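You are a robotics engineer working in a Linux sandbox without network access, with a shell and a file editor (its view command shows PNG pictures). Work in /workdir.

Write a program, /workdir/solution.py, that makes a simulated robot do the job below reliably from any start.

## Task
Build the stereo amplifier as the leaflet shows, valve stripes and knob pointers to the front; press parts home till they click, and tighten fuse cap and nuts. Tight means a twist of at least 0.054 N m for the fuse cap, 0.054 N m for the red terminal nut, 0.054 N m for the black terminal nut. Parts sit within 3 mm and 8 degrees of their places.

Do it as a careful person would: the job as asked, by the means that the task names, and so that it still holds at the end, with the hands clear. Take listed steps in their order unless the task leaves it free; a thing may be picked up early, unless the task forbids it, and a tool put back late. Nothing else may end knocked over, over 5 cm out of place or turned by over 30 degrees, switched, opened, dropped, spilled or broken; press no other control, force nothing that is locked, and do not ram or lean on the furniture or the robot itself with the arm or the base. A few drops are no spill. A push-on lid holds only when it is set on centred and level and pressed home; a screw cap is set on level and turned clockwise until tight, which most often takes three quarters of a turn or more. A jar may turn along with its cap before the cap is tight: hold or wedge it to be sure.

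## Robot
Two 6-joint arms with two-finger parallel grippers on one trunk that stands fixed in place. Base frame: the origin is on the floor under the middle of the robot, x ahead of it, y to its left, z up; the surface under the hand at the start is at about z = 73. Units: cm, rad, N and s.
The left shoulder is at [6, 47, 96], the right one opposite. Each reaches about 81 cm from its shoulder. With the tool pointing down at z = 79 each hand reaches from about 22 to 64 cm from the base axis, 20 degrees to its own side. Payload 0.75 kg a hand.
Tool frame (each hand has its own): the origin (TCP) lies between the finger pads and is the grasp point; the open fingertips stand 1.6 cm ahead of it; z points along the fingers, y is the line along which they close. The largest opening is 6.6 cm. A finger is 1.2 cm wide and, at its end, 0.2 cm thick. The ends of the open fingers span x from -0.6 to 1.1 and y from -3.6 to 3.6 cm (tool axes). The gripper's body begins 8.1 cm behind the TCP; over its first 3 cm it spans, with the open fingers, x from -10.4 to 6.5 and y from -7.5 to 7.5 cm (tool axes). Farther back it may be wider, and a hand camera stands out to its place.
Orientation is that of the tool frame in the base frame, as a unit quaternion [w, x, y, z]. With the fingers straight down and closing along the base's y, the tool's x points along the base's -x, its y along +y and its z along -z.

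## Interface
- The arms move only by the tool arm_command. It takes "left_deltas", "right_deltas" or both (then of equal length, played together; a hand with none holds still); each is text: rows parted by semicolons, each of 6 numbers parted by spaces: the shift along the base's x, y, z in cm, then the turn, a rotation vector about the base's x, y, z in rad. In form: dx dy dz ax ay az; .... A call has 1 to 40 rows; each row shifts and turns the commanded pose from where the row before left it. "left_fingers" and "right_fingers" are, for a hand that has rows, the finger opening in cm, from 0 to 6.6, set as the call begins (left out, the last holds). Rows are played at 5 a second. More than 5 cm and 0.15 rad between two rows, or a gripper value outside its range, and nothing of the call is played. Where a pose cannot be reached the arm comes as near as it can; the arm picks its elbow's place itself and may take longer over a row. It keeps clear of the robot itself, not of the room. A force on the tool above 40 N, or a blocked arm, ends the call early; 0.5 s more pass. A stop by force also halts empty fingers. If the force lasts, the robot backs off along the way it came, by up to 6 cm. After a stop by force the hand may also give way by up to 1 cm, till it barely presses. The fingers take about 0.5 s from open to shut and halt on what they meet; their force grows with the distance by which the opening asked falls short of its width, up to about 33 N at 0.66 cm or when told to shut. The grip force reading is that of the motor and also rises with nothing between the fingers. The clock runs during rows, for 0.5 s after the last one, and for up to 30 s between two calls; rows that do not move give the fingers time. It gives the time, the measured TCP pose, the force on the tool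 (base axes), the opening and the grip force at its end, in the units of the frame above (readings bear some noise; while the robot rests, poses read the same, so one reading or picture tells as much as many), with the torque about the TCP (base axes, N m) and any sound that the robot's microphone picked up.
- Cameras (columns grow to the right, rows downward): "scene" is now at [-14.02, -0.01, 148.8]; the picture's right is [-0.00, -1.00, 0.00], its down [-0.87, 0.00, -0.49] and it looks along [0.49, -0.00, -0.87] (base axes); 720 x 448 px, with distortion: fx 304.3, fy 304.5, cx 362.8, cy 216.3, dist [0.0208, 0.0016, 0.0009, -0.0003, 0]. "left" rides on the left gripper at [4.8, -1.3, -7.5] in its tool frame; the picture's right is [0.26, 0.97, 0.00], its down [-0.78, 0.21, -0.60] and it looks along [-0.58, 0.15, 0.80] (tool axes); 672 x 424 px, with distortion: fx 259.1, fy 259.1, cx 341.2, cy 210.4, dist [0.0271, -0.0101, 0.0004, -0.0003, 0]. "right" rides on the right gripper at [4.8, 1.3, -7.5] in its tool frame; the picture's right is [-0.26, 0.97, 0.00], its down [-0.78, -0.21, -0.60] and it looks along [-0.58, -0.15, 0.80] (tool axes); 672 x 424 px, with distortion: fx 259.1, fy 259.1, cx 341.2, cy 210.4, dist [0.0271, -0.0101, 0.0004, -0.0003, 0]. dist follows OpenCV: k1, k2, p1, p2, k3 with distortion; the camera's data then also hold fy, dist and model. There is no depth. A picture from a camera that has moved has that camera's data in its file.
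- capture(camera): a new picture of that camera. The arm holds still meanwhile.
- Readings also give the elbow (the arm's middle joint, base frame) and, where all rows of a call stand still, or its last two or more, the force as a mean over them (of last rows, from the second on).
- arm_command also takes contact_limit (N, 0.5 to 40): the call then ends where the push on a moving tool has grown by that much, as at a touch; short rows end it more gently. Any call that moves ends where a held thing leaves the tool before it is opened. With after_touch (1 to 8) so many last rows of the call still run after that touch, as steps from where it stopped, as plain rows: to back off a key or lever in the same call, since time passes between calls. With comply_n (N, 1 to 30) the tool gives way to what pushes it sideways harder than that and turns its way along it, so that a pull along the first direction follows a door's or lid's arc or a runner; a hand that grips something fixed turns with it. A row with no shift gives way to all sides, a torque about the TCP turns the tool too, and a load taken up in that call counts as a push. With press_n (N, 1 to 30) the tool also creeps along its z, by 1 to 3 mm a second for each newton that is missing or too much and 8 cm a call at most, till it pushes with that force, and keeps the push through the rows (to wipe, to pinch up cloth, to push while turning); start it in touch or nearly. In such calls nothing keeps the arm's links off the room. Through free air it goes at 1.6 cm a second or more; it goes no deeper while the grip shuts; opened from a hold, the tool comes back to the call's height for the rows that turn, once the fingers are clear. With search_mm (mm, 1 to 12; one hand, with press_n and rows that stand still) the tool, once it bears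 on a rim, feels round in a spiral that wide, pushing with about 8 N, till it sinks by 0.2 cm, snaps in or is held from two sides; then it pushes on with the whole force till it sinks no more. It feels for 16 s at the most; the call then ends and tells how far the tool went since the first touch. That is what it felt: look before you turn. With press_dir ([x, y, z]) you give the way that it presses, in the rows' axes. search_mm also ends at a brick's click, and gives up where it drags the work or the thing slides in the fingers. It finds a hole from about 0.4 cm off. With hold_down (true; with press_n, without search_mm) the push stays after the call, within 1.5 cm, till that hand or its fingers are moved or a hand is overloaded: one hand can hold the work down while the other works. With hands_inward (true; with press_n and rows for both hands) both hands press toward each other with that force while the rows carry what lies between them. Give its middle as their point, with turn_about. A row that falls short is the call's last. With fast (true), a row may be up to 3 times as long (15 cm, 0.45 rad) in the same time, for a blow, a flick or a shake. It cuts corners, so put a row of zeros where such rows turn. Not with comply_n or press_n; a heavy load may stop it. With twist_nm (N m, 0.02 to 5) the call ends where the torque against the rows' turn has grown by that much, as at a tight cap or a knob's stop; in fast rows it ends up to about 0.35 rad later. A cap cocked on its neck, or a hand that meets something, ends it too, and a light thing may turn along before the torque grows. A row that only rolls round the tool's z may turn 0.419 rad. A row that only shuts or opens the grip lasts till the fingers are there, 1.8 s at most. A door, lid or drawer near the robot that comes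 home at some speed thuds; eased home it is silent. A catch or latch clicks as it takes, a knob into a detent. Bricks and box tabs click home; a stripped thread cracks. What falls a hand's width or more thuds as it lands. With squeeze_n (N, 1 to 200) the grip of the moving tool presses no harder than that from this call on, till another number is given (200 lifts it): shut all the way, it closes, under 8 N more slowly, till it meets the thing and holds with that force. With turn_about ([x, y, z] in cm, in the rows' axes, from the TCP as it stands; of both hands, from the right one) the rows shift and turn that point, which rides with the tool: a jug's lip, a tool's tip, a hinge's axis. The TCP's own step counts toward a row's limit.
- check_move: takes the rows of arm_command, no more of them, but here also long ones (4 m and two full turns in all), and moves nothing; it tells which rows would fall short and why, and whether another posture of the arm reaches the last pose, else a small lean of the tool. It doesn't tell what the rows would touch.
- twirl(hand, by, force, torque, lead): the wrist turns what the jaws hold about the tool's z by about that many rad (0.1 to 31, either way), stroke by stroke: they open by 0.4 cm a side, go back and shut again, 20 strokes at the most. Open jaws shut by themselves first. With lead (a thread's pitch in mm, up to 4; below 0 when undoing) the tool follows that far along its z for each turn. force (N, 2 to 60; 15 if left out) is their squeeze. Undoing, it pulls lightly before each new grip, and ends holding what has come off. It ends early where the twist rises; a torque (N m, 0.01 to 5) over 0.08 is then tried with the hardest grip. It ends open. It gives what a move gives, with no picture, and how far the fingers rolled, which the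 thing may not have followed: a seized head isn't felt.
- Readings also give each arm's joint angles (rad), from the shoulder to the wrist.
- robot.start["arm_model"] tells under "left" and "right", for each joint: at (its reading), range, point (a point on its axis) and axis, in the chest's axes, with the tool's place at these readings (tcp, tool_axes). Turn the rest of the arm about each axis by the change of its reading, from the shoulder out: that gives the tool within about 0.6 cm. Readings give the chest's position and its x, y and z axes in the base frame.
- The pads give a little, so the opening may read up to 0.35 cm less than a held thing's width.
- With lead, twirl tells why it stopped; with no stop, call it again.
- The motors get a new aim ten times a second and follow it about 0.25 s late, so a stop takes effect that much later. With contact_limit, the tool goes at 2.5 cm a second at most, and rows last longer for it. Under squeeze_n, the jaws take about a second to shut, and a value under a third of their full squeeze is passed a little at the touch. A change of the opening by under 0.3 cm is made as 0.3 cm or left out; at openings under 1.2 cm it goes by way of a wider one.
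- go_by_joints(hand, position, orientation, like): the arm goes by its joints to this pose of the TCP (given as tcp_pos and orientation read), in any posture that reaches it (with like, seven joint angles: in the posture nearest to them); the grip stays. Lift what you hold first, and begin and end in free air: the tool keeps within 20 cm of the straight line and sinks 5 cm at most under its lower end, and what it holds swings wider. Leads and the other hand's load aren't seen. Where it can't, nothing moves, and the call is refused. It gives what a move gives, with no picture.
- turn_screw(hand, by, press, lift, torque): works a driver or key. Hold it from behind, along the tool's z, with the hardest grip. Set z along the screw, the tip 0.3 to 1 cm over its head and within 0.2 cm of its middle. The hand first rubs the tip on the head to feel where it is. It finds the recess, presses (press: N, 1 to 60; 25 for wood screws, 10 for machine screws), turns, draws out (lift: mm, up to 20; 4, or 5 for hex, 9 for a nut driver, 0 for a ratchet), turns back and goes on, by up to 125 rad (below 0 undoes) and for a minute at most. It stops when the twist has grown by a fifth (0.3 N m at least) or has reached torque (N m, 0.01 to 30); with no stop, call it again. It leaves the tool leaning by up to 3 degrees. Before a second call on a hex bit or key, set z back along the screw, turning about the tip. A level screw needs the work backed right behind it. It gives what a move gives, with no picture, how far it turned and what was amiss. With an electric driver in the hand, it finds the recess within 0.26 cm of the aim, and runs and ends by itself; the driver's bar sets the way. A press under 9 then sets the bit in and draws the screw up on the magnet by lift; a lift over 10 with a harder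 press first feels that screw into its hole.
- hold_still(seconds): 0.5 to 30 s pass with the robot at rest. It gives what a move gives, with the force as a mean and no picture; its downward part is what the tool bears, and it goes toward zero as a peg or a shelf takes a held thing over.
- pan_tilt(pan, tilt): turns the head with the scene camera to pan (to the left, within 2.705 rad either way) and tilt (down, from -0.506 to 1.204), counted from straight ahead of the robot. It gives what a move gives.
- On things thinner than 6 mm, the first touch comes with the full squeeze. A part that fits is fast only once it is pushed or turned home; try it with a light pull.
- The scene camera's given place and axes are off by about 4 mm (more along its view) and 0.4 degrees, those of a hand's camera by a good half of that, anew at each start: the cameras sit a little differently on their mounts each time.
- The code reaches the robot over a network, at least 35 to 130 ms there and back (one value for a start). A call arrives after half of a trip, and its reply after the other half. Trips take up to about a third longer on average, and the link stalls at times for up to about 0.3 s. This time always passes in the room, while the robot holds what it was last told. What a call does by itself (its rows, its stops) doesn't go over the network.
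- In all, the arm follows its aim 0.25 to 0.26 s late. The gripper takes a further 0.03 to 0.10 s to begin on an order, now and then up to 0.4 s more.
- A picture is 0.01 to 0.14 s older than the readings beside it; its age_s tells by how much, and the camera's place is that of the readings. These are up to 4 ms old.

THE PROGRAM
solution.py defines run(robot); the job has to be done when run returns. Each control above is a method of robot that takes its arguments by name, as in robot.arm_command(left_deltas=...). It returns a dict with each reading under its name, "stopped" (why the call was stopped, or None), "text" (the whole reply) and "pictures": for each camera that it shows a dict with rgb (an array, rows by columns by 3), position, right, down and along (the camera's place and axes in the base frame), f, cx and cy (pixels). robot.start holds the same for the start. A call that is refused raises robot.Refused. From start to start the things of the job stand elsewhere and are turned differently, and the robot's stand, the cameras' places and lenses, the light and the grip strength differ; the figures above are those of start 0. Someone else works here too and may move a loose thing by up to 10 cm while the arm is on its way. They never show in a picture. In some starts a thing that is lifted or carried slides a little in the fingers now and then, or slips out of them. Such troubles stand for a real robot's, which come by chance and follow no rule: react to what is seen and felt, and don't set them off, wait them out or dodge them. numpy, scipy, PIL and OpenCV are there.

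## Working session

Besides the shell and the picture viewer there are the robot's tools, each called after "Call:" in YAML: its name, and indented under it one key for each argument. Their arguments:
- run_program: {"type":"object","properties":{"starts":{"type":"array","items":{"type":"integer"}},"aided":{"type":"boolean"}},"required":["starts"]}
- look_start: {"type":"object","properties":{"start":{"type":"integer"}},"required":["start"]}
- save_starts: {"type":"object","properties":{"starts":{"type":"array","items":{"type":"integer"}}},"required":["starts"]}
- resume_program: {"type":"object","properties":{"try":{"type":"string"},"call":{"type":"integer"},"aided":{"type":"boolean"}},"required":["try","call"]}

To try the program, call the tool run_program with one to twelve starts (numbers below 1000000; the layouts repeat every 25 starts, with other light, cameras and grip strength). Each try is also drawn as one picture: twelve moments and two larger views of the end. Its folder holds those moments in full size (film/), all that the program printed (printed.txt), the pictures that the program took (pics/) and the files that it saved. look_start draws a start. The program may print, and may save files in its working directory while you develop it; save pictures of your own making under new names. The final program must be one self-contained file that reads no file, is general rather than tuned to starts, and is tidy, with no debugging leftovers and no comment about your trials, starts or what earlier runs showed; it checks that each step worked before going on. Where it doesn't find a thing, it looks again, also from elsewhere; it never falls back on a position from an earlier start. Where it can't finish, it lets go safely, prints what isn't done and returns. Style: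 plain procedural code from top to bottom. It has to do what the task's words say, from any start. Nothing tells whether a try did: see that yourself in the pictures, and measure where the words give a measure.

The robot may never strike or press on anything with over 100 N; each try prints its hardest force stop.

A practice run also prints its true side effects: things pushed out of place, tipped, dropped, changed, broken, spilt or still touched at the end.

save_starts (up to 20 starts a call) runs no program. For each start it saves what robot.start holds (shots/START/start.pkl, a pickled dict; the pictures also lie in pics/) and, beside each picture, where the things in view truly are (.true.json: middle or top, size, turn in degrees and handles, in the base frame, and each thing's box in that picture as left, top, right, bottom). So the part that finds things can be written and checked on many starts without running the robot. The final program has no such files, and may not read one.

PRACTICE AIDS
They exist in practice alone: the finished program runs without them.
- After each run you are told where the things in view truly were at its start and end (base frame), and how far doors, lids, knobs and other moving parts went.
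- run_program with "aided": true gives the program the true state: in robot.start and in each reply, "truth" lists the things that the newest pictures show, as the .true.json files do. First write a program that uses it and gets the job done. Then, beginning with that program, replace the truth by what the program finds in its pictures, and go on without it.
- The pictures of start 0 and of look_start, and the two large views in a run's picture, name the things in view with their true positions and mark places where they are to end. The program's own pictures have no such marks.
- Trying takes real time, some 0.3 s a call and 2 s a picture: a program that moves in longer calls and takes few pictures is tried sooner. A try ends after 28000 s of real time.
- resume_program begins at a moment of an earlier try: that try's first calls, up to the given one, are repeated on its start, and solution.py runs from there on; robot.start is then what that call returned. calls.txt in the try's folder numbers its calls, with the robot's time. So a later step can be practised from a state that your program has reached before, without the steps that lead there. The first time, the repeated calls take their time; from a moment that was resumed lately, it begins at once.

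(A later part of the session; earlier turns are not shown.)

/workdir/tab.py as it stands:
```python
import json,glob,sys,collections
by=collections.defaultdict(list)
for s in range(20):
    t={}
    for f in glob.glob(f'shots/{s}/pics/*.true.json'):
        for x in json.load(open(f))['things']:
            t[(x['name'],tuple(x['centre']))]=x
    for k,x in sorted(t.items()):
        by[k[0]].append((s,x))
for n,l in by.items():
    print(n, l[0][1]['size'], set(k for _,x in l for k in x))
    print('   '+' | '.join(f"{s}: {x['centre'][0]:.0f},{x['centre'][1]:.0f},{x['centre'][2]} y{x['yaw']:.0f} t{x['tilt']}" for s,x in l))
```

View /tmp/m.png

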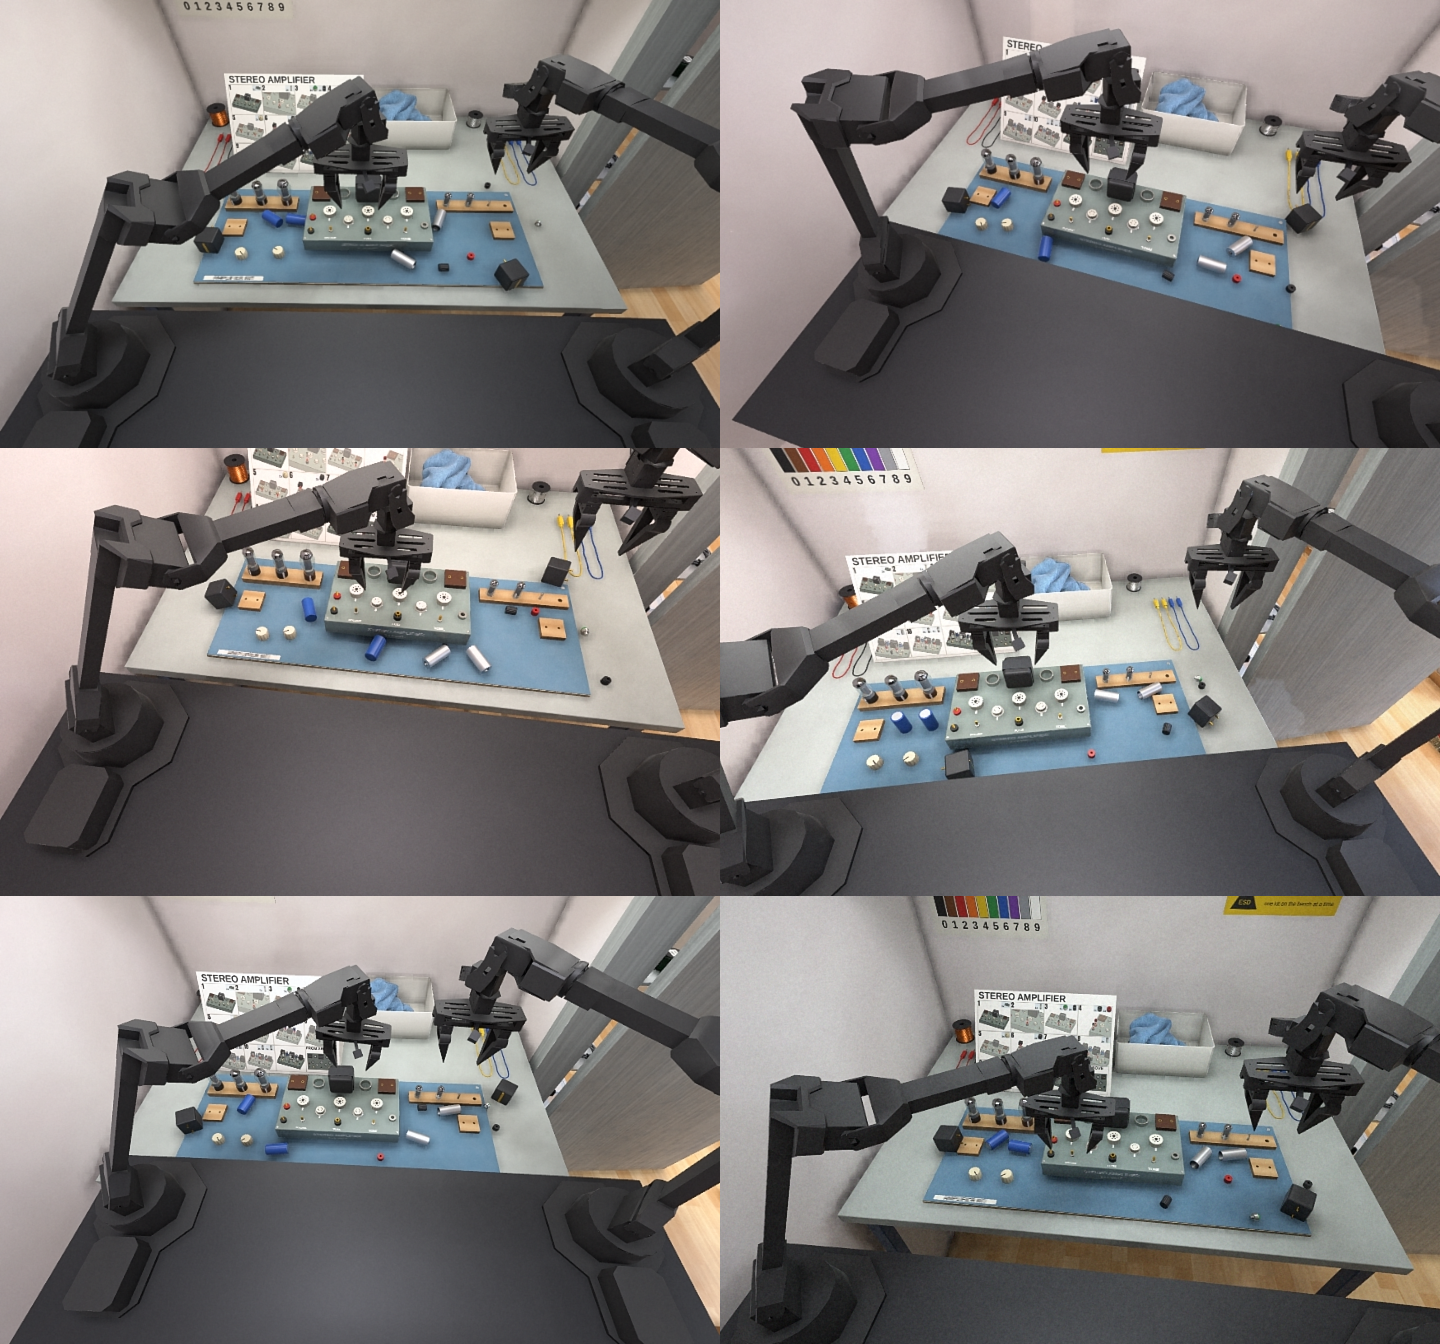

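```bash
cd /workdir && cat > solution.py <<'E'
import numpy as np, os, sys, time
from scipy.spatial.transform import Rotation as Rot
DOWN=np.diag([-1.,1,-1])
def pose(r,h):
    q=r[h+'_orientation']
    return np.array(r[h+'_tcp_pos'],float),Rot.from_quat([q[1],q[2],q[3],q[0]]).as_matrix()
def rv(*a): return Rot.from_rotvec(np.radians(a)).as_matrix()
def run(robot):
    print(os.getcwd(), [a for a in dir(robot) if not a.startswith('_')])
    S={'r':robot.start}
    cmd={h:pose(robot.start,h) for h in('left','right')}
    def go(h,p,R,**k):
        p0,R0=cmd[h]
        d=np.array(p)-p0; w=Rot.from_matrix(R@R0.T).as_rotvec()
        n=int(max(np.linalg.norm(d)/4,np.linalg.norm(w)/.12))+1
        row=' '.join('%.5f'%x for x in np.r_[d,w]/n)
        t=time.time()
        r=robot.arm_command(**{h+'_deltas':';'.join([row]*n)},**k)
        cmd[h]=(np.array(p,float),R)
        q,Q=pose(r,h)
        print(h,p,'err',np.round(q-p,2),np.round(np.degrees(Rot.from_matrix(Q@R.T).as_rotvec()),2),r['stopped'],list(r['pictures']),round(time.time()-t,2))
        S['r']=r
        return r
    r=go('left',[48,36,98],rv(0,-35,0)@rv(0,0,-15)@DOWN); print(r['text']); print([k for k in r])
    r=robot.capture(camera='left'); print(r['text'],[k for k in r], r.get('truth'))
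    for y in (46,26):
        for z in (98,88):
            go('left',[57,y,z],rv(0,-35,0)@rv(0,0,-15)@DOWN)
            robot.capture(camera='left')
        go('left',[57,y,98],rv(0,-35,0)@rv(0,0,-15)@DOWN)
    go('left',[38,18,98],rv(0,0,-15)@DOWN)
    go('left',[38,18,88],rv(0,0,-15)@DOWN)
    robot.capture(camera='left')
    go('left',[38,4,88],rv(0,0,-15)@DOWN)
    robot.capture(camera='left')
    go('left',[38,20,100],rv(0,0,-15)@DOWN)
    go('left',[30,55,105],rv(0,0,0)@DOWN)
    go('right',[30,-50,105],rv(0,0,0)@DOWN)
    r=robot.pan_tilt(pan=0.1,tilt=0.9); print(r['text'],list(r['pictures']))
    r=robot.capture(camera='scene'); print(r['truth'])
E
```

```text
(no output)
```

Call:
run_program:
  starts: [0]
  aided: true

```text
start 0: the program ran to its end; ended at 22 s after 22 calls; force stops 0; side effects: none; picture: runs/003_start0/film.png
truly, at the start (base frame, cm): cartridge fuse middle [45.7, -25.5, 75.6], turned -90.0 degrees; output valve middle [45.7, 49.0, 78.9], turned -115.0 degrees; rectifier valve middle [45.7, 34.0, 79.4], turned -70.0 degrees; output valve middle [45.7, 41.5, 78.9], turned -55.0 degrees; small driver valve middle [46.3, -8.9, 75.0], turned -94.0 degrees; valve shield middle [30.7, -9.1, 75.4], turned 85.0 degrees; smoothing capacitor middle [34.8, 33.1, 75.5], turned -105.0 degrees; output transformer middle [32.0, 53.2, 76.6], turned 86.0 degrees; pointer knob middle [27.7, 43.5, 75.0], turned -50.0 degrees; small driver valve middle [45.7, -19.5, 77.3], turned -120.0 degrees; valve shield middle [24.5, -15.9, 75.4], turned -178.0 degrees; smoothing capacitor middle [24.8, 21.7, 75.5], turned 51.0 degrees; output transformer middle [55.9, -29.9, 76.0], turned -7.0 degrees; pointer knob middle [27.7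, 35.5, 75.0], turned -145.0 degrees; red terminal nut middle [24.2, -10.8, 74.8], turned -72.0 degrees; fuse cap middle [24.0, -6.5, 75.0], turned 162.0 degrees
truly, at the end (base frame, cm): cartridge fuse middle [45.7, -25.5, 75.6], turned -90.0 degrees; output valve middle [45.7, 49.0, 78.9], turned -115.0 degrees; rectifier valve middle [45.7, 34.0, 79.4], turned -70.0 degrees; output valve middle [45.7, 41.5, 78.9], turned -55.0 degrees; small driver valve middle [46.3, -8.9, 75.0], turned -94.0 degrees; valve shield middle [30.7, -9.1, 75.4], turned 85.0 degrees; smoothing capacitor middle [34.8, 33.1, 75.5], turned -105.0 degrees; output transformer middle [32.0, 53.2, 76.6], turned 86.0 degrees; pointer knob middle [27.7, 43.5, 75.0], turned -50.0 degrees; small driver valve middle [45.7, -19.5, 77.3], turned -120.0 degrees; valve shield middle [24.5, -15.9, 75.4], turned -178.0 degrees; smoothing capacitor middle [24.8, 21.7, 75.5], turned 51.0 degrees; output transformer middle [55.9, -29.9, 76.0], turned -7.0 degrees; pointer knob middle [27.7, 35.5, 75.0], turned -145.0 degrees; red terminal nut middle [24.2, -10.8, 74.8], turned -72.0 degrees; fuse cap middle [24.0, -6.5, 75.0], turned 162.0 degrees
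06, -0.25, -0.02]
right_opening: 6.6
right_grasp_force: 0.0
right_joint angles: [-0.122, -0.377, 0.0, 1.969, 0.012, 1.552, -0.12]
right_elbow: [0.5, -46.3, 126.09]
chest position: [0.0, 0.02, 96.02]
chest axes: [[1.0, 0.0, 0.0], [0.0, 1.0, 0.0], [0.0, 0.0, 1.0]]
head pan, tilt: [0.099, 0.901] []
[{'name': 'cartridge fuse', 'centre': [45.7, -25.5, 75.6], 'size': [0.6, 0.6, 3.2], 'yaw': -90.0, 'tilt': 0, 'foot_top_z': [74.0, 77.2]}, {'name': 'output valve', 'centre': [45.7, 49.0, 78.9], 'size': [3.1, 3.1, 9.4], 'yaw': -115.0, 'tilt': 0, 'foot_top_z': [74.2, 83.6]}, {'name': 'rectifier valve', 'centre': [45.7, 34.0, 79.4], 'size': [4.0, 4.0, 10.4], 'yaw': -70.0, 'tilt': 0, 'foot_top_z': [74.2, 84.6]}, {'name': 'output valve', 'centre': [45.7, 41.5, 78.9], 'size': [3.1, 3.1, 9.4], 'yaw': -55.0, 'tilt': 0, 'foot_top_z': [74.2, 83.6]}, {'name': 'small driver valve', 'centre': [46.3, -8.9, 75.0], 'size': [2.1, 2.1, 5.6], 'yaw': -94.0, 'tilt': 90, 'foot_top_z': [73.7, 76.3]}, {'name': 'valve shield', 'centre': [30.7, -9.1, 75.4], 'size': [2.8, 2.8, 6.3], 'yaw': 85.0, 'tilt': 90, 'foot_top_z': [73.5, 77.3]}, {'name': 'smoothing capacitor', 'centre': [34.8, 33.1, 75.5], 'size': [3.0, 3.0, 5.8], 'yaw': -105.0, 'tilt': 90, 'foot_top_z': [73.8, 77.2]}, {'name': 'output transformer', 'centre': [32.0, 53.2, 76.6], 'size': [5.2, 5.2, 6.2], 'yaw': 86.0, 'tilt': 90, 'foot_top_z': [74.0, 79.2]}, {'name': 'pointer knob', 'centre': [27.7, 43.5, 75.0], 'size': [2.9, 3.0, 2.1], 'yaw': -50.0, 'tilt': 0, 'foot_top_z': [74.0, 76.1]}, {'name': 'small driver valve', 'centre': [45.7, -19.5, 77.3], 'size': [2.1, 2.1, 5.6], 'yaw': -120.0, 'tilt': 0, 'foot_top_z': [74.5, 80.1]}, {'name': 'valve shield', 'centre': [24.5, -15.9, 75.4], 'size': [2.8, 2.8, 6.3], 'yaw': -178.0, 'tilt': 90, 'foot_top_z': [73.8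, 77.0]}, {'name': 'smoothing capacitor', 'centre': [24.8, 21.7, 75.5], 'size': [3.0, 3.0, 5.8], 'yaw': 51.0, 'tilt': 90, 'foot_top_z': [73.6, 77.4]}, {'name': 'output transformer', 'centre': [55.9, -29.9, 76.0], 'size': [5.2, 5.2, 6.2], 'yaw': -7.0, 'tilt': 77, 'foot_top_z': [72.8, 79.2]}, {'name': 'pointer knob', 'centre': [27.7, 35.5, 75.0], 'size': [2.9, 3.0, 2.1], 'yaw': -145.0, 'tilt': 0, 'foot_top_z': [74.0, 76.1]}, {'name': 'red terminal nut', 'centre': [24.2, -10.8, 74.8], 'size': [1.8, 1.8, 1.6], 'yaw': -72.0, 'tilt': 0, 'foot_top_z': [74.0, 75.6]}, {'name': 'fuse cap', 'centre': [24.0, -6.5, 75.0], 'size': [2.0, 2.0, 2.5], 'yaw': 162.0, 'tilt': 89, 'foot_top_z': [74.0, 76.0]}]
```

```bash
cd /workdir/runs/003_start0 && ls -R . | head -80; cat calls.txt | cut -c1-200; cut -c1-400 printed.txt
```

```text
.:
calls.txt
film
film.png
pics
printed.txt
solution.py

./film:
00_0s.png
01_0s.png
02_6s.png
03_6s.png
04_12s.png
05_12s.png
06_19s.png
07_19s.png
08_22s.png
09_22s.png
10_22s.png
11_22s.png

./pics:
000_left.json
000_left.png
000_right.json
000_right.png
000_scene.json
000_scene.png
002_left.json
002_left.png
004_left.json
004_left.png
006_left.json
006_left.png
010_left.json
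010_left.png
012_left.json
012_left.png
017_left.json
017_left.png
019_left.json
019_left.png
025_scene.json
025_scene.png
1 2.0 s arm_command
2 2.1 s capture
3 3.5 s arm_command
4 3.6 s capture
5 4.8 s arm_command
6 4.8 s capture
7 6.0 s arm_command
8 7.7 s arm_command
9 7.8 s capture
10 9.0 s arm_command
11 9.0 s capture
12 10.2 s arm_command
13 11.9 s arm_command
14 13.1 s arm_command
15 13.1 s capture
16 14.5 s arm_command
17 14.6 s capture
18 16.3 s arm_command
19 18.9 s arm_command
20 21.0 s arm_command
21 22.2 s pan_tilt
22 22.2 s capture
/workdir/runs/003_start0 ['Refused', 'start']
left [48, 36, 98] err [-0.05 -0.17 -0.48] [-0.13  1.98 -0.39] None [] 1.26
t: 2.0
left_tcp_pos: [47.95, 35.83, 97.52]
left_orientation: [0.282, 0.128, 0.95, 0.035]
left_force: [7.9, -3.8, 0.8]
left_torque: [0.05, 0.14, 0.06]
left_opening: 6.6
left_grasp_force: 0.0
left_joint angles: [0.342, -0.019, 0.0, 1.995, -0.304, 0.637, 0.269]
left_elbow: [11.09, 45.21, 126.1]
right_tcp_pos: [36.63, -20.21, 101.76]
right_orientation: [-0.004, -0.001, 1.0, -0.004]
right_force: [4.2, 3.2, 2.4]
right_torque: [-0.21, 0.15, 0.02]
right_opening: 6.6
right_grasp_force: 0.0
right_joint angles: [0.719, 0.175, 0.0, 1.491, 0.002, 1.489, 0.716]
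right_elbow: [14.29, -39.71, 124.51]
left joints allow a turn about the tool's z of: [3.316, -2.793]
chest position: [0.0, 0.02, 96.02]
chest axes: [[1.0, 0.0, 0.0], [0.0, 1.0, 0.0], [0.0, 0.0, 1.0]]
head pan, tilt: [-0.002, 1.054]
['stopped', 'text', 't', 'left_tcp_pos', 'left_orientation', 'left_force', 'left_torque', 'left_opening', 'left_grasp_force', 'left_joint angles', 'left_elbow', 'right_tcp_pos', 'right_orientation', 'right_force', 'right_torque', 'right_opening', 'right_grasp_force', 'right_joint angles', 'right_elbow', "left joints allow a turn about the tool's z of", 'chest position', 'chest axes', 'head pan, ti
taken ['stopped', 'text', 'taken', 'truth', 'pictures'] [{'name': 'cartridge fuse', 'centre': [45.7, -25.5, 75.6], 'size': [0.6, 0.6, 3.2], 'yaw': -90.0, 'tilt': 0, 'foot_top_z': [74.0, 77.2]}, {'name': 'output valve', 'centre': [45.7, 49.0, 78.9], 'size': [3.1, 3.1, 9.4], 'yaw': -115.0, 'tilt': 0, 'foot_top_z': [74.2, 83.6]}, {'name': 'rectifier valve', 'centre': [45.7, 34.0, 79.4], 'size': [4.0,
left [57, 46, 98] err [-0.53 -0.31  0.4 ] [-0.65  0.26 -0.62] None [] 0.93
left [57, 46, 88] err [ 0.07 -0.18  1.2 ] [-0.94 -0.08 -0.6 ] None [] 0.76
left [57, 46, 98] err [-0.4  -0.08 -1.65] [-0.99  2.23 -0.64] None [] 0.74
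left [57, 26, 98] err [-0.43  0.12  0.11] [-0.67  0.36 -0.5 ] None [] 1.29
left [57, 26, 88] err [-0.2   0.01  0.8 ] [-0.74 -0.   -0.42] None [] 0.74
left [57, 26, 98] err [-0.25  0.04 -1.92] [ 0.49  2.02 -0.43] None [] 0.76
left [38, 18, 98] err [ 0.15  0.15 -1.55] [0.76 1.4  0.05] None [] 1.14
left [38, 18, 88] err [0.13 0.01 0.92] [-0.73 -0.25  0.3 ] None [] 0.98
left [38, 4, 88] err [-0.21  0.26 -0.06] [-0.44  0.17  0.07] None [] 0.9
left [38, 20, 100] err [ 0.09 -0.57 -0.72] [0.13 1.02 0.18] None [] 1.15
left [30, 55, 105] err [ 0.02 -0.18  0.27] [-1.49  0.8  -0.11] None [] 1.54
right [30, -50, 105] err [0.32 0.38 0.46] [0.57 0.   0.  ] None [] 1.53
t: 22.2
left_tcp_pos: [29.99, 54.92, 105.32]
left_orientation: [-0.007, -0.001, 1.0, -0.013]
left_force: [-0.8, -1.3, -4.7]
left_torque: [0.04, -0.22, 0.02]
left_opening: 6.6
left_grasp_force: 0.1
left_joint angles: [-0.335, -0.337, 0.0, 1.941, 0.019, 1.559, -0.333]
left_elbow: [1.9, 45.6, 126.3]
right_tcp_pos: [30.29, -49.75, 105.5]
right_orientation: [0.0, 0.002, 1.0, 0.006]
right_force: [7.6, -0.8, 1.9]
right_torque: [-0.06, -0.25, -0.02]
right_opening: 6.6
right_grasp_force: 0.0
right_joint angles: [-0.122, -0.377, 0.0, 1.969, 0.012, 1.552, -0.12]
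right_elbow: [0.5, -46.3, 126.09]
chest position: [0.0, 0.02, 96.02]
chest axes: [[1.0, 0.0, 0.0], [0.0, 1.0, 0.0], [0.0, 0.0, 1.0]]
head pan, tilt: [0.099, 0.901] []
[{'name': 'cartridge fuse', 'centre': [45.7, -25.5, 75.6], 'size': [0.6, 0.6, 3.2], 'yaw': -90.0, 'tilt': 0, 'foot_top_z': [74.0, 77.2]}, {'name': 'output valve', 'centre': [45.7, 49.0, 78.9], 'size': [3.1, 3.1, 9.4], 'yaw': -115.0, 'tilt': 0, 'foot_top_z': [74.2, 83.6]}, {'name': 'rectifier valve', 'centre': [45.7, 34.0, 79.4], 'size': [4.0, 4.0, 10.4], 'yaw': -70.0, 'tilt': 0, 'foot_top_z': [74.
```

View /workdir/runs/003_start0/film.png

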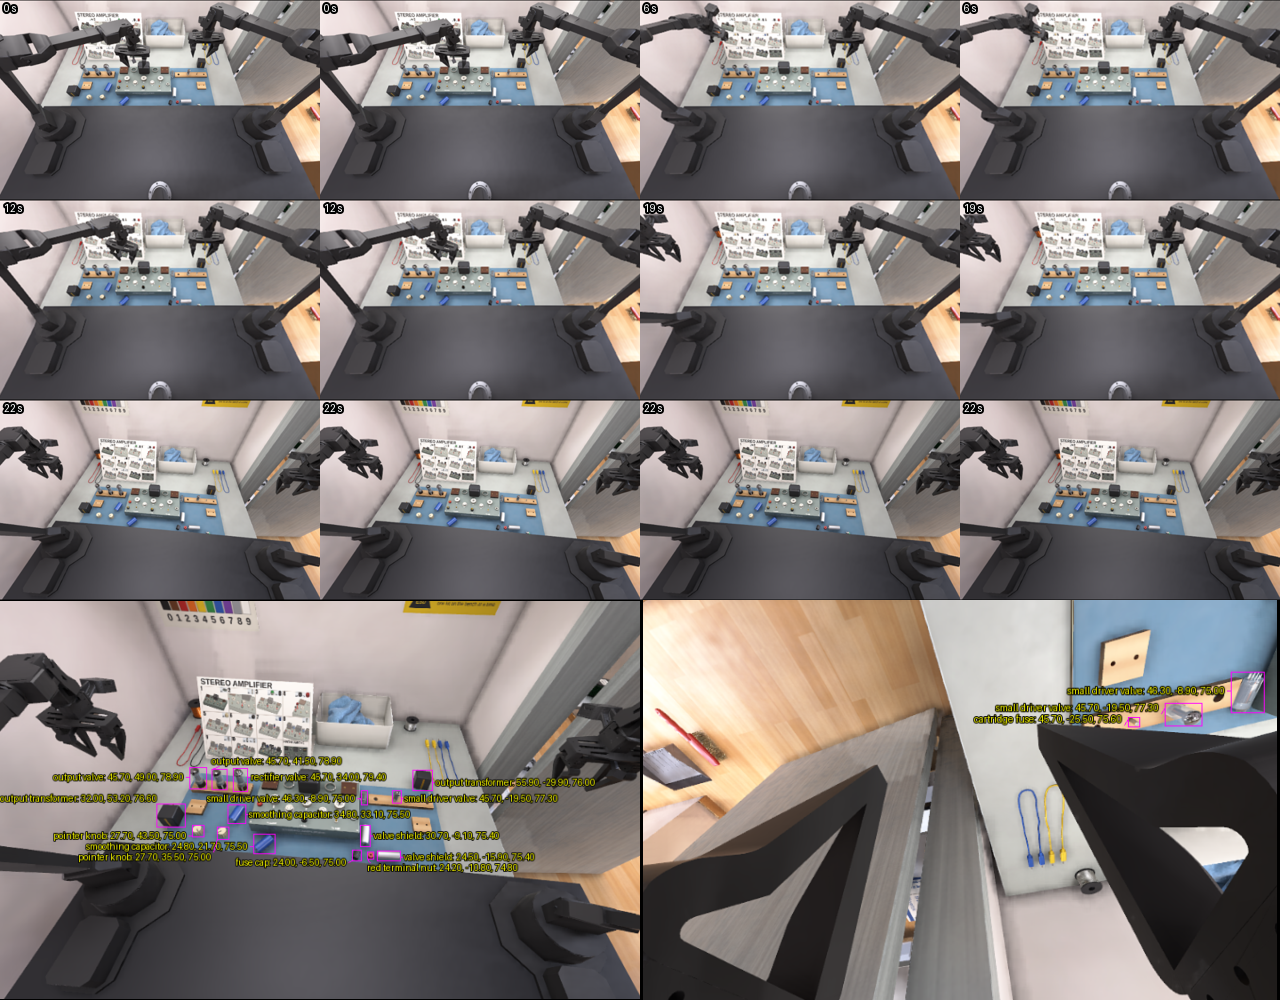

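```bash
cd /workdir && cat > mont.py <<'E'
#!/usr/bin/env python3
"""mont.py [-r] [-c cols] [-s scale] [-k x0,y0,x1,y1] files -> /tmp/m.png"""
import sys,cv2,numpy as np,os
a=sys.argv[1:];rot=False;cols=2;sc=1;crop=None;out='/tmp/m.png'
while a and a[0].startswith('-'):
    o=a.pop(0)
    if o=='-r':rot=True
    if o=='-c':cols=int(a.pop(0))
    if o=='-s':sc=float(a.pop(0))
    if o=='-o':out=a.pop(0)
    if o=='-k':crop=[int(x) for x in a.pop(0).split(',')]
ims=[]
for f in a:
    im=cv2.imread(f)
    if crop: im=im[crop[1]:crop[3],crop[0]:crop[2]]
    if rot: im=im[::-1,::-1]
    im=cv2.resize(im,None,fx=sc,fy=sc,interpolation=cv2.INTER_CUBIC if sc>=1 else cv2.INTER_AREA)
    cv2.putText(im,os.path.basename(f)[:-4],(2,12),0,.4,(0,255,255),1);ims.append(im)
H=max(i.shape[0] for i in ims);W=max(i.shape[1] for i in ims)
ims=[cv2.copyMakeBorder(i,0,H-i.shape[0],0,W-i.shape[1],0) for i in ims]
cols=min(cols,len(ims))
while len(ims)%cols: ims.append(ims[0]*0)
cv2.imwrite(out,np.vstack([np.hstack(ims[i:i+cols]) for i in range(0,len(ims),cols)]))
E
chmod +x mont.py; cd runs/003_start0/pics; ../../../mont.py -r 002_left.png 004_left.png 006_left.png 010_left.png 012_left.png 017_left.png
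```

```text
(no output)
```

View /tmp/m.png

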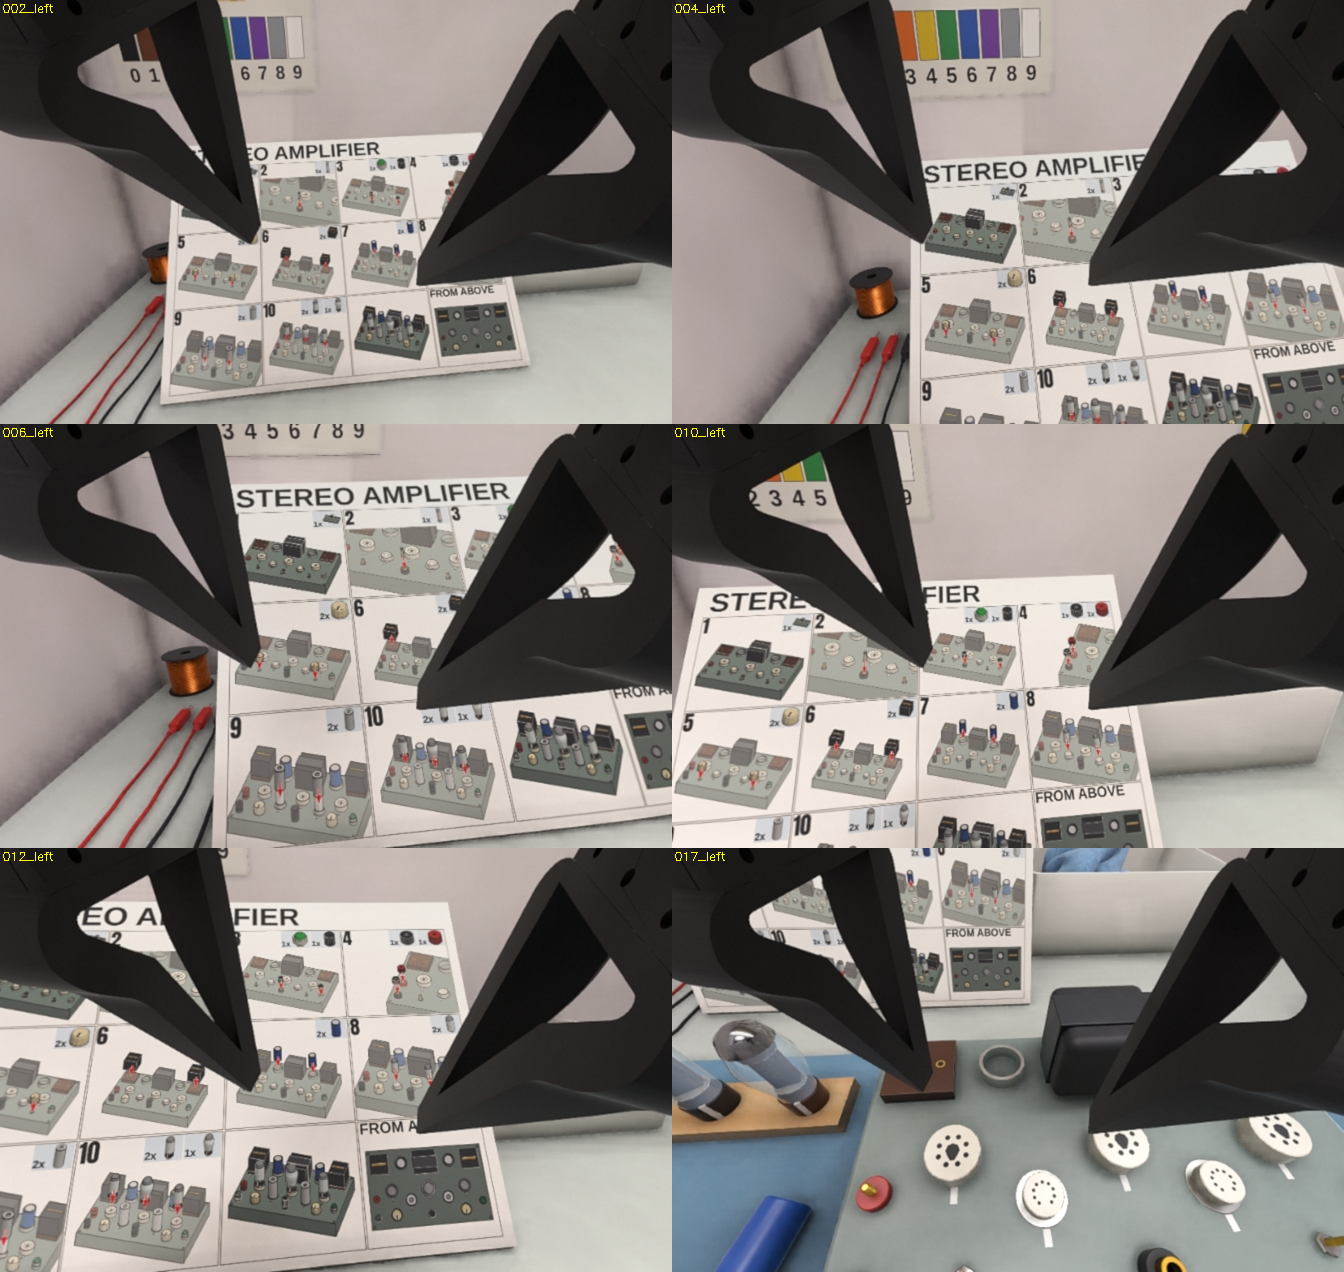

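```bash
cd /workdir
mkdir -p dev && cat > dev/x.py <<'E'
import numpy as np, os, sys, time, pickle
from scipy.spatial.transform import Rotation as Rot
DOWN=np.diag([-1.,1,-1])
def pose(r,h):
    q=r[h+'_orientation']
    return np.array(r[h+'_tcp_pos'],float),Rot.from_quat([q[1],q[2],q[3],q[0]]).as_matrix()
def rv(*a): return Rot.from_rotvec(np.radians(a)).as_matrix()
class X:
    def __init__(s,robot):
        s.robot=robot; s.r=robot.start; s.log=[('start',{k:v for k,v in robot.start.items() if k!='pictures'})]
        s.cmd={h:pose(robot.start,h) for h in('left','right')}
    def go(s,h,p,R,step=4,hold=0,**k):
        p0,R0=s.cmd[h]
        d=np.array(p)-p0; w=Rot.from_matrix(R@R0.T).as_rotvec()
        n=int(max(np.linalg.norm(d)/step,np.linalg.norm(w)/.12))+1
        row=' '.join('%.5f'%x for x in np.r_[d,w]/n)
        r=s.robot.arm_command(**{h+'_deltas':';'.join([row]*n+['0 0 0 0 0 0']*hold)},**k)
        s.cmd[h]=(np.array(p,float),R)
        s.r=r; s.log.append(('go',h,np.array(p,float),R,dict(r)))
        if r['stopped']: print('STOP',r['stopped'])
        return r
    def cap(s,h):
        r=s.robot.capture(camera=h); s.log.append(('cap',h,r['pictures'][h],r.get('truth'),dict(s.r))); return r
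    def save(s): pickle.dump(s.log,open('log.pkl','wb'))
E
cat > solution.py <<'E'
import sys; sys.path.insert(0,'/workdir/dev')
from x import *
def run(robot):
    x=X(robot)
    try: main(x,robot)
    finally: x.save()
def main(x,robot):
    f=[t for t in robot.start['truth'] if t['name']=='cartridge fuse'][0]['centre']
    c=np.array([f[0]-6,f[1]+36,0])
    rng=np.random.default_rng(int(f[0]))
    x.go('right',[30,-45,105],DOWN)
    x.go('left',[30,45,105],DOWN)
    robot.pan_tilt(pan=0,tilt=.87); x.cap('scene')
    for h,sg in(('left',1),('right',-1)):
        for o in (6.6,4.5,3,1.5,0,6.6):
            x.go(h,[35,30*sg,100],DOWN,hold=3,**{h+'_fingers':o}); x.cap(h)
        for i,yaw in enumerate(np.linspace(40,-170,22)):
            R=rv(0,0,sg*yaw)@rv(rng.uniform(-12,12),rng.uniform(-10,25),0)@DOWN
            fw=rv(0,0,sg*yaw)[:,0]
            p=c+[rng.uniform(-3,3),rng.uniform(-10,10),rng.uniform(89,94)]+fw*3
            x.go(h,p,R,hold=2); x.cap(h)
        x.go(h,c+[-5,sg*20,100],rv(0,0,-80*sg)@DOWN)
        x.go(h,[30,45*sg,105],DOWN)
E
```

```text
(no output)
```

Call:
run_program:
  starts: [2,3,1]
  aided: true

```text
start 2: the program ran to its end; ended at 112 s after 120 calls; force stops 1, the hardest at 40 N; side effects: none; picture: runs/004_start2/film.png
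truly, at the start (base frame, cm): cartridge fuse middle [55.7, -35.5, 75.6], turned -90.0 degrees; output valve middle [55.7, 39.0, 78.9], turned -115.0 degrees; rectifier valve middle [55.7, 24.0, 79.4], turned -70.0 degrees; output valve middle [55.7, 31.5, 78.9], turned -55.0 degrees; small driver valve middle [55.7, -23.0, 77.3], turned -75.0 degrees; valve shield middle [49.7, -20.2, 75.4], turned 151.0 degrees; smoothing capacitor middle [49.4, 27.3, 75.5], turned -45.0 degrees; output transformer middle [41.4, 42.3, 76.6], turned 82.0 degrees; pointer knob middle [37.7, 33.5, 75.0], turned -50.0 degrees; small driver valve middle [55.7, -29.5, 77.3], turned -120.0 degrees; valve shield middle [36.2, -9.3, 75.4], turned -112.0 degrees; smoothing capacitor middle [49.1, 20.2, 75.5], turned 14.0 degrees; output transformer middle [31.9, -35.2, 76.6], turned 134.0 degrees; pointer knob middle [38.2, 23.7, 75.0], turned 149.0 degrees; red terminal nut middle [37.7, -27.1, 74.8], turned -33.0 degrees; black terminal nut middle [65.4, -37.8, 73.8], turned 100.0 degrees
truly, at the end (base frame, cm): cartridge fuse middle [55.7, -35.5, 75.6], turned -90.0 degrees; output valve middle [55.7, 39.0, 78.9], turned -115.0 degrees; rectifier valve middle [55.7, 24.0, 79.4], turned -70.0 degrees; output valve middle [55.7, 31.5, 78.9], turned -55.0 degrees; small driver valve middle [55.7, -23.0, 77.3], turned -75.0 degrees; valve shield middle [49.7, -20.2, 75.4], turned 151.0 degrees; smoothing capacitor middle [49.4, 27.3, 75.5], turned -45.0 degrees; output transformer middle [41.4, 42.3, 76.6], turned 82.0 degrees; pointer knob middle [37.7, 33.5, 75.0], turned -50.0 degrees; small driver valve middle [55.7, -29.5, 77.3], turned -120.0 degrees; valve shield middle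 [36.2, -9.3, 75.4], turned -112.0 degrees; smoothing capacitor middle [49.1, 20.2, 75.5], turned 14.0 degrees; output transformer middle [31.9, -35.2, 76.6], turned 134.0 degrees; pointer knob middle [38.2, 23.7, 75.0], turned 149.0 degrees; red terminal nut middle [37.7, -27.1, 74.8], turned -33.0 degrees; black terminal nut middle [65.4, -37.8, 73.8], turned 100.0 degrees
STOP stopped in row 11 (left hand): the force on the tool passed its limit at 40 N (the readings are from after the stop); the commanded pose is now the measured one

start 3: the program ran to its end; ended at 111 s after 120 calls; force stops 0; side effects: none; picture: runs/004_start3/film.png
truly, at the start (base frame, cm): cartridge fuse middle [45.7, -25.5, 75.6], turned -90.0 degrees; output valve middle [45.7, 49.0, 78.9], turned -115.0 degrees; rectifier valve middle [45.7, 34.0, 79.4], turned -70.0 degrees; output valve middle [45.7, 41.5, 78.9], turned -55.0 degrees; small driver valve middle [45.7, -13.0, 77.3], turned -75.0 degrees; valve shield middle [32.4, -15.6, 75.4], turned -70.0 degrees; smoothing capacitor middle [37.0, 42.1, 75.5], turned 16.0 degrees; output transformer middle [32.2, 52.3, 76.6], turned 89.0 degrees; pointer knob middle [27.7, 43.5, 75.0], turned -50.0 degrees; small driver valve middle [45.7, -19.5, 77.3], turned -120.0 degrees; valve shield middle [39.5, -21.9, 75.4], turned -36.0 degrees; smoothing capacitor middle [25.1, 24.4, 75.5], turned -25.0 degrees; output transformer middle [53.2, -37.0, 75.6], turned 39.0 degrees; pointer knob middle [29.4, 36.8, 75.0], turned -156.0 degrees; red terminal nut middle [30.5, -21.7, 74.8], turned -33.0 degrees; black terminal nut middle [31.5, -33.6, 74.8], turned -44.0 degrees
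truly, at the end (base frame, cm): output valve middle [45.7, 49.0, 78.9], turned -115.0 degrees; rectifier valve middle [45.7, 34.0, 79.4], turned -70.0 degrees; output valve middle [45.7, 41.5, 78.9], turned -55.0 degrees; small driver valve middle [45.7, -13.0, 77.3], turned -75.0 degrees; valve shield middle [32.4, -15.6, 75.4], turned -70.0 degrees; smoothing capacitor middle [37.0, 42.1, 75.5], turned 16.0 degrees; output transformer middle [32.2, 52.3, 76.6], turned 89.0 degrees; pointer knob middle [27.7, 43.5, 75.0], turned -50.0 degrees; small driver valve middle [45.7, -19.5, 77.3], turned -120.0 degrees; valve shield middle [39.5, -21.9, 75.4], turned -36.0 degrees; smoothing capacitor middle [25.1, 24.4, 75.5], turned -25.0 degrees; output transformer middle [53.2, -37.0, 75.6], turned 39.0 degrees; pointer knob middle [29.4, 36.8, 75.0], turned -156.0 degrees; red terminal nut middle [30.5, -21.7, 74.8], turned -33.0 degrees; black terminal nut middle [31.5, -33.6, 74.8], turned -44.0 degrees; fuse cap middle [26.7, -6.2, 75.0], turned 72.0 degrees

start 1: the program ran to its end; ended at 120 s after 120 calls; force stops 1, the hardest at 40 N; side effects: none; picture: runs/004_start1/film.png
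truly, at the start (base frame, cm): cartridge fuse middle [60.7, -35.5, 75.6], turned -90.0 degrees; output valve middle [60.7, 39.0, 78.9], turned -115.0 degrees; rectifier valve middle [60.7, 24.0, 79.4], turned -70.0 degrees; output valve middle [60.7, 31.5, 78.9], turned -55.0 degrees; small driver valve middle [60.7, -23.0, 77.3], turned -75.0 degrees; valve shield middle [55.8, -20.6, 75.4], turned 36.0 degrees; smoothing capacitor middle [48.6, 31.2, 75.5], turned 59.0 degrees; output transformer middle [48.1, 45.2, 76.4], turned 90.0 degrees; pointer knob middle [42.7, 33.5, 75.0], turned -50.0 degrees; small driver valve middle [60.7, -29.5, 77.3], turned -120.0 degrees; valve shield middle [39.8, -17.7, 75.4], turned -9.0 degrees; smoothing capacitor middle [39.2, 17.3, 75.5], turned 66.0 degrees; output transformer middle [56.4, -44.6, 76.5], turned -90.0 degrees; pointer knob middle [42.7, 25.5, 75.0], turned -145.0 degrees; red terminal nut middle [44.8, -27.8, 74.8], turned -135.0 degrees; black terminal nut middle [39.2, -45.8, 73.8], turned -110.0 degrees
truly, at the end (base frame, cm): output valve middle [60.7, 39.0, 78.9], turned -115.0 degrees; rectifier valve middle [60.7, 24.0, 79.4], turned -70.0 degrees; output valve middle [60.7, 31.5, 78.9], turned -55.0 degrees; small driver valve middle [60.7, -23.0, 77.3], turned -75.0 degrees; valve shield middle [55.8, -20.6, 75.4], turned 36.0 degrees; smoothing capacitor middle [48.6, 31.2, 75.5], turned 59.0 degrees; output transformer middle [48.1, 45.2, 76.4], turned 90.0 degrees; pointer knob middle [42.7, 33.5, 75.0], turned -50.0 degrees; small driver valve middle [60.7, -29.5, 77.3], turned -120.0 degrees; valve shield middle [39.8, -17.7, 75.4], turned -9.0 degrees; smoothing capacitor middle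 [39.2, 17.3, 75.5], turned 66.0 degrees; output transformer middle [56.4, -44.6, 76.5], turned -90.0 degrees; pointer knob middle [42.7, 25.5, 75.0], turned -145.0 degrees; red terminal nut middle [44.8, -27.8, 74.8], turned -135.0 degrees; black terminal nut middle [39.2, -45.8, 73.8], turned -110.0 degrees; fuse cap middle [53.8, -26.6, 75.0], turned -81.0 degrees
STOP stopped in row 10 (left hand): the force on the tool passed its limit at 40 N (the readings are from after the stop); the commanded pose is now the measured one
```

```bash
cd /workdir; ls -la --time-style=full-iso runs/*/ | grep -E "runs|log|solution"; df -h /workdir | tail -1
```

```text
runs/002_start1/:
runs/003_start0/:
-rw-r--r-- 1 agent agent    1885 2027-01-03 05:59:39.459364589 +0000 solution.py
runs/004_start1/:
-rw-r--r-- 1 agent agent 49307221 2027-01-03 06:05:32.524220477 +0000 log.pkl
-rw-r--r-- 1 agent agent      978 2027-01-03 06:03:42.201680553 +0000 solution.py
runs/004_start2/:
-rw-r--r-- 1 agent agent 49307471 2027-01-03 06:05:29.256220624 +0000 log.pkl
-rw-r--r-- 1 agent agent      978 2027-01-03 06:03:42.100225436 +0000 solution.py
runs/004_start3/:
-rw-r--r-- 1 agent agent 49304006 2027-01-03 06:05:29.564220610 +0000 log.pkl
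-rw-r--r-- 1 agent agent      978 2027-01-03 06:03:41.951676603 +0000 solution.py
/dev/vda        252G  1.7G   80G   2% /
```

```bash
cd /workdir && python3 -c "
import pickle,numpy as np
for s in (1,2):
    L=pickle.load(open(f'runs/004_start{s}/log.pkl','rb'))
    G=[e for e in L if e[0]=='go']
    for i,e in enumerate(G):
        if e[4]['stopped']:
            for e in G[i-1:i+2]: print(s,i,e[2].round(1),e[4]['left_tcp_pos'],e[4]['left_joint angles'],e[4]['left_force'])
    print(set(l for e in G for l in e[4]['text'].split('\n') if not l.startswith(('left_','right_','t:','chest','head','left joints','right joints'))))
"
cd runs/004_start2/pics; ls *.png | tr '\n' ' '; f=($(ls *left.png)); ../../../mont.py -r ${f[3]} ${f[5]} ${f[9]} ${f[14]} ${f[20]} ${f[27]}
```

```text
1 31 [ 49.7  20.5 100. ] [40.21, 40.7, 105.3] [-0.134, -0.138, 0.0, 1.859, 0.588, 1.365, -1.208] [8.1, 1.6, 1.8]
1 31 [ 30.  45. 105.] [27.83, 55.26, 109.43] [-0.845, -0.625, 0.0, 2.128, 0.578, 1.454, -0.984] [-2.7, -0.5, -1.8]
1 31 [ 35. -30. 100.] [27.84, 55.25, 109.43] [-0.843, -0.625, 0.0, 2.128, 0.578, 1.454, -0.984] [-2.8, -0.7, -0.4]
{'left hand out of reach, approached as far as the arm can: row 4 (row 4: the arm is stretched; short by 0.7 cm and 0.052 rad)', 'right hand out of reach, approached as far as the arm can: row 7 (row 7: the arm is stretched; short by 1.8 cm and 0.035 rad)', 'right hand out of reach, approached as far as the arm can: row 2 (row 2: the arm is stretched; short by 1.5 cm and 0.105 rad)', 'left hand out of reach, approached as far as the arm can: row 2 (row 2: the arm is stretched; short by 0.6 cm and 0.035 rad)', 'right hand out of reach, approached as far as the arm can: row 1 (row 1: the arm is stretched; short by 2.0 cm and 0.07 rad)', 'left hand out of reach, approached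 as far as the arm can: row 1 (row 1: joint 5 at its end (1 is at the shoulder); short by 3.5 cm and 0.105 rad)', 'stopped in row 10 (left hand): the force on the tool passed its limit at 40 N (the readings are from after the stop); the commanded pose is now the measured one', 'left hand out of reach, approached as far as the arm can: row 1 (row 1: the arm is stretched; short by 1.6 cm and 0.07 rad)', 'left hand out of reach, approached as far as the arm can: row 4 (row 4: joint 5 at its end (1 is at the shoulder); short by 1.0 cm and 0.052 rad)', 'stops so far: 1, the hardest at 40 N'}
2 31 [ 44.7  20.5 100. ] [35.14, 40.04, 103.73] [0.134, -0.099, 0.0, 1.777, 0.148, 1.614, -1.176] [7.6, -1.7, 2.5]
2 31 [ 30.  45. 105.] [25.48, 55.42, 107.86] [-0.618, -0.41, 0.0, 1.939, 0.227, 1.747, -1.049] [0.8, -0.6, 1.6]
2 31 [ 35. -30. 100.] [25.51, 55.45, 107.83] [-0.614, -0.41, 0.0, 1.939, 0.223, 1.744, -1.047] [0.3, -0.3, 2.6]
{'stopped in row 11 (left hand): the force on the tool passed its limit at 40 N (the readings are from after the stop); the commanded pose is now the measured one', 'left hand out of reach, approached as far as the arm can: row 7 (row 7: the arm is stretched; short by 1.3 cm and 0.035 rad)', 'right hand out of reach, approached as far as the arm can: row 2 (row 2: the arm is stretched; short by 1.2 cm and 0.017 rad)', 'right hand out of reach, approached as far as the arm can: row 5 (row 5: the arm is stretched; short by 0.5 cm and 0.017 rad)', 'left hand out of reach, approached as far as the arm can: row 3 (row 3: the arm is stretched; short by 0.5 cm and 0.017 rad)', 'left hand out of reach, approached as far as the arm can: row 1 (row 1: the arm is stretched; short by 3.0 cm and 0.105 rad)', 'right hand out of reach, approached as far as the arm can: row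 1 (row 1: the arm is stretched; short by 0.8 cm and 0.105 rad)', 'right hand out of reach, approached as far as the arm can: row 7 (row 7: the arm is stretched; short by 0.6 cm and 0.017 rad)', 'left hand out of reach, approached as far as the arm can: row 1 (row 1: the arm is stretched; short by 0.8 cm and 0.052 rad)', 'stops so far: 1, the hardest at 40 N', 'right hand out of reach, approached as far as the arm can: row 3 (row 3: the arm is stretched; short by 1.2 cm and 0.087 rad)'}
000_left.png 000_right.png 000_scene.png 005_scene.png 007_left.png 009_left.png 012_left.png 014_left.png 016_left.png 019_left.png 021_left.png 023_left.png 025_left.png 028_left.png 030_left.png 032_left.png 035_left.png 037_left.png 039_left.png 041_left.png 044_left.png 046_left.png 048_left.png 051_left.png 053_left.png 055_left.png 057_left.png 060_left.png 062_left.png 064_left.png 066_left.png 069_left.png 074_right.png 076_right.png 079_right.png 081_right.png 083_right.png 086_right.png 088_right.png 090_right.png 093_right.png 095_right.png 097_right.png 099_right.png 102_right.png 104_right.png 106_right.png 108_right.png 111_right.png 113_right.png 115_right.png 117_right.png 120_right.png 122_right.png 124_right.png 127_right.png 129_right.png 131_right.png 134_right.png 136_right.png 
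```

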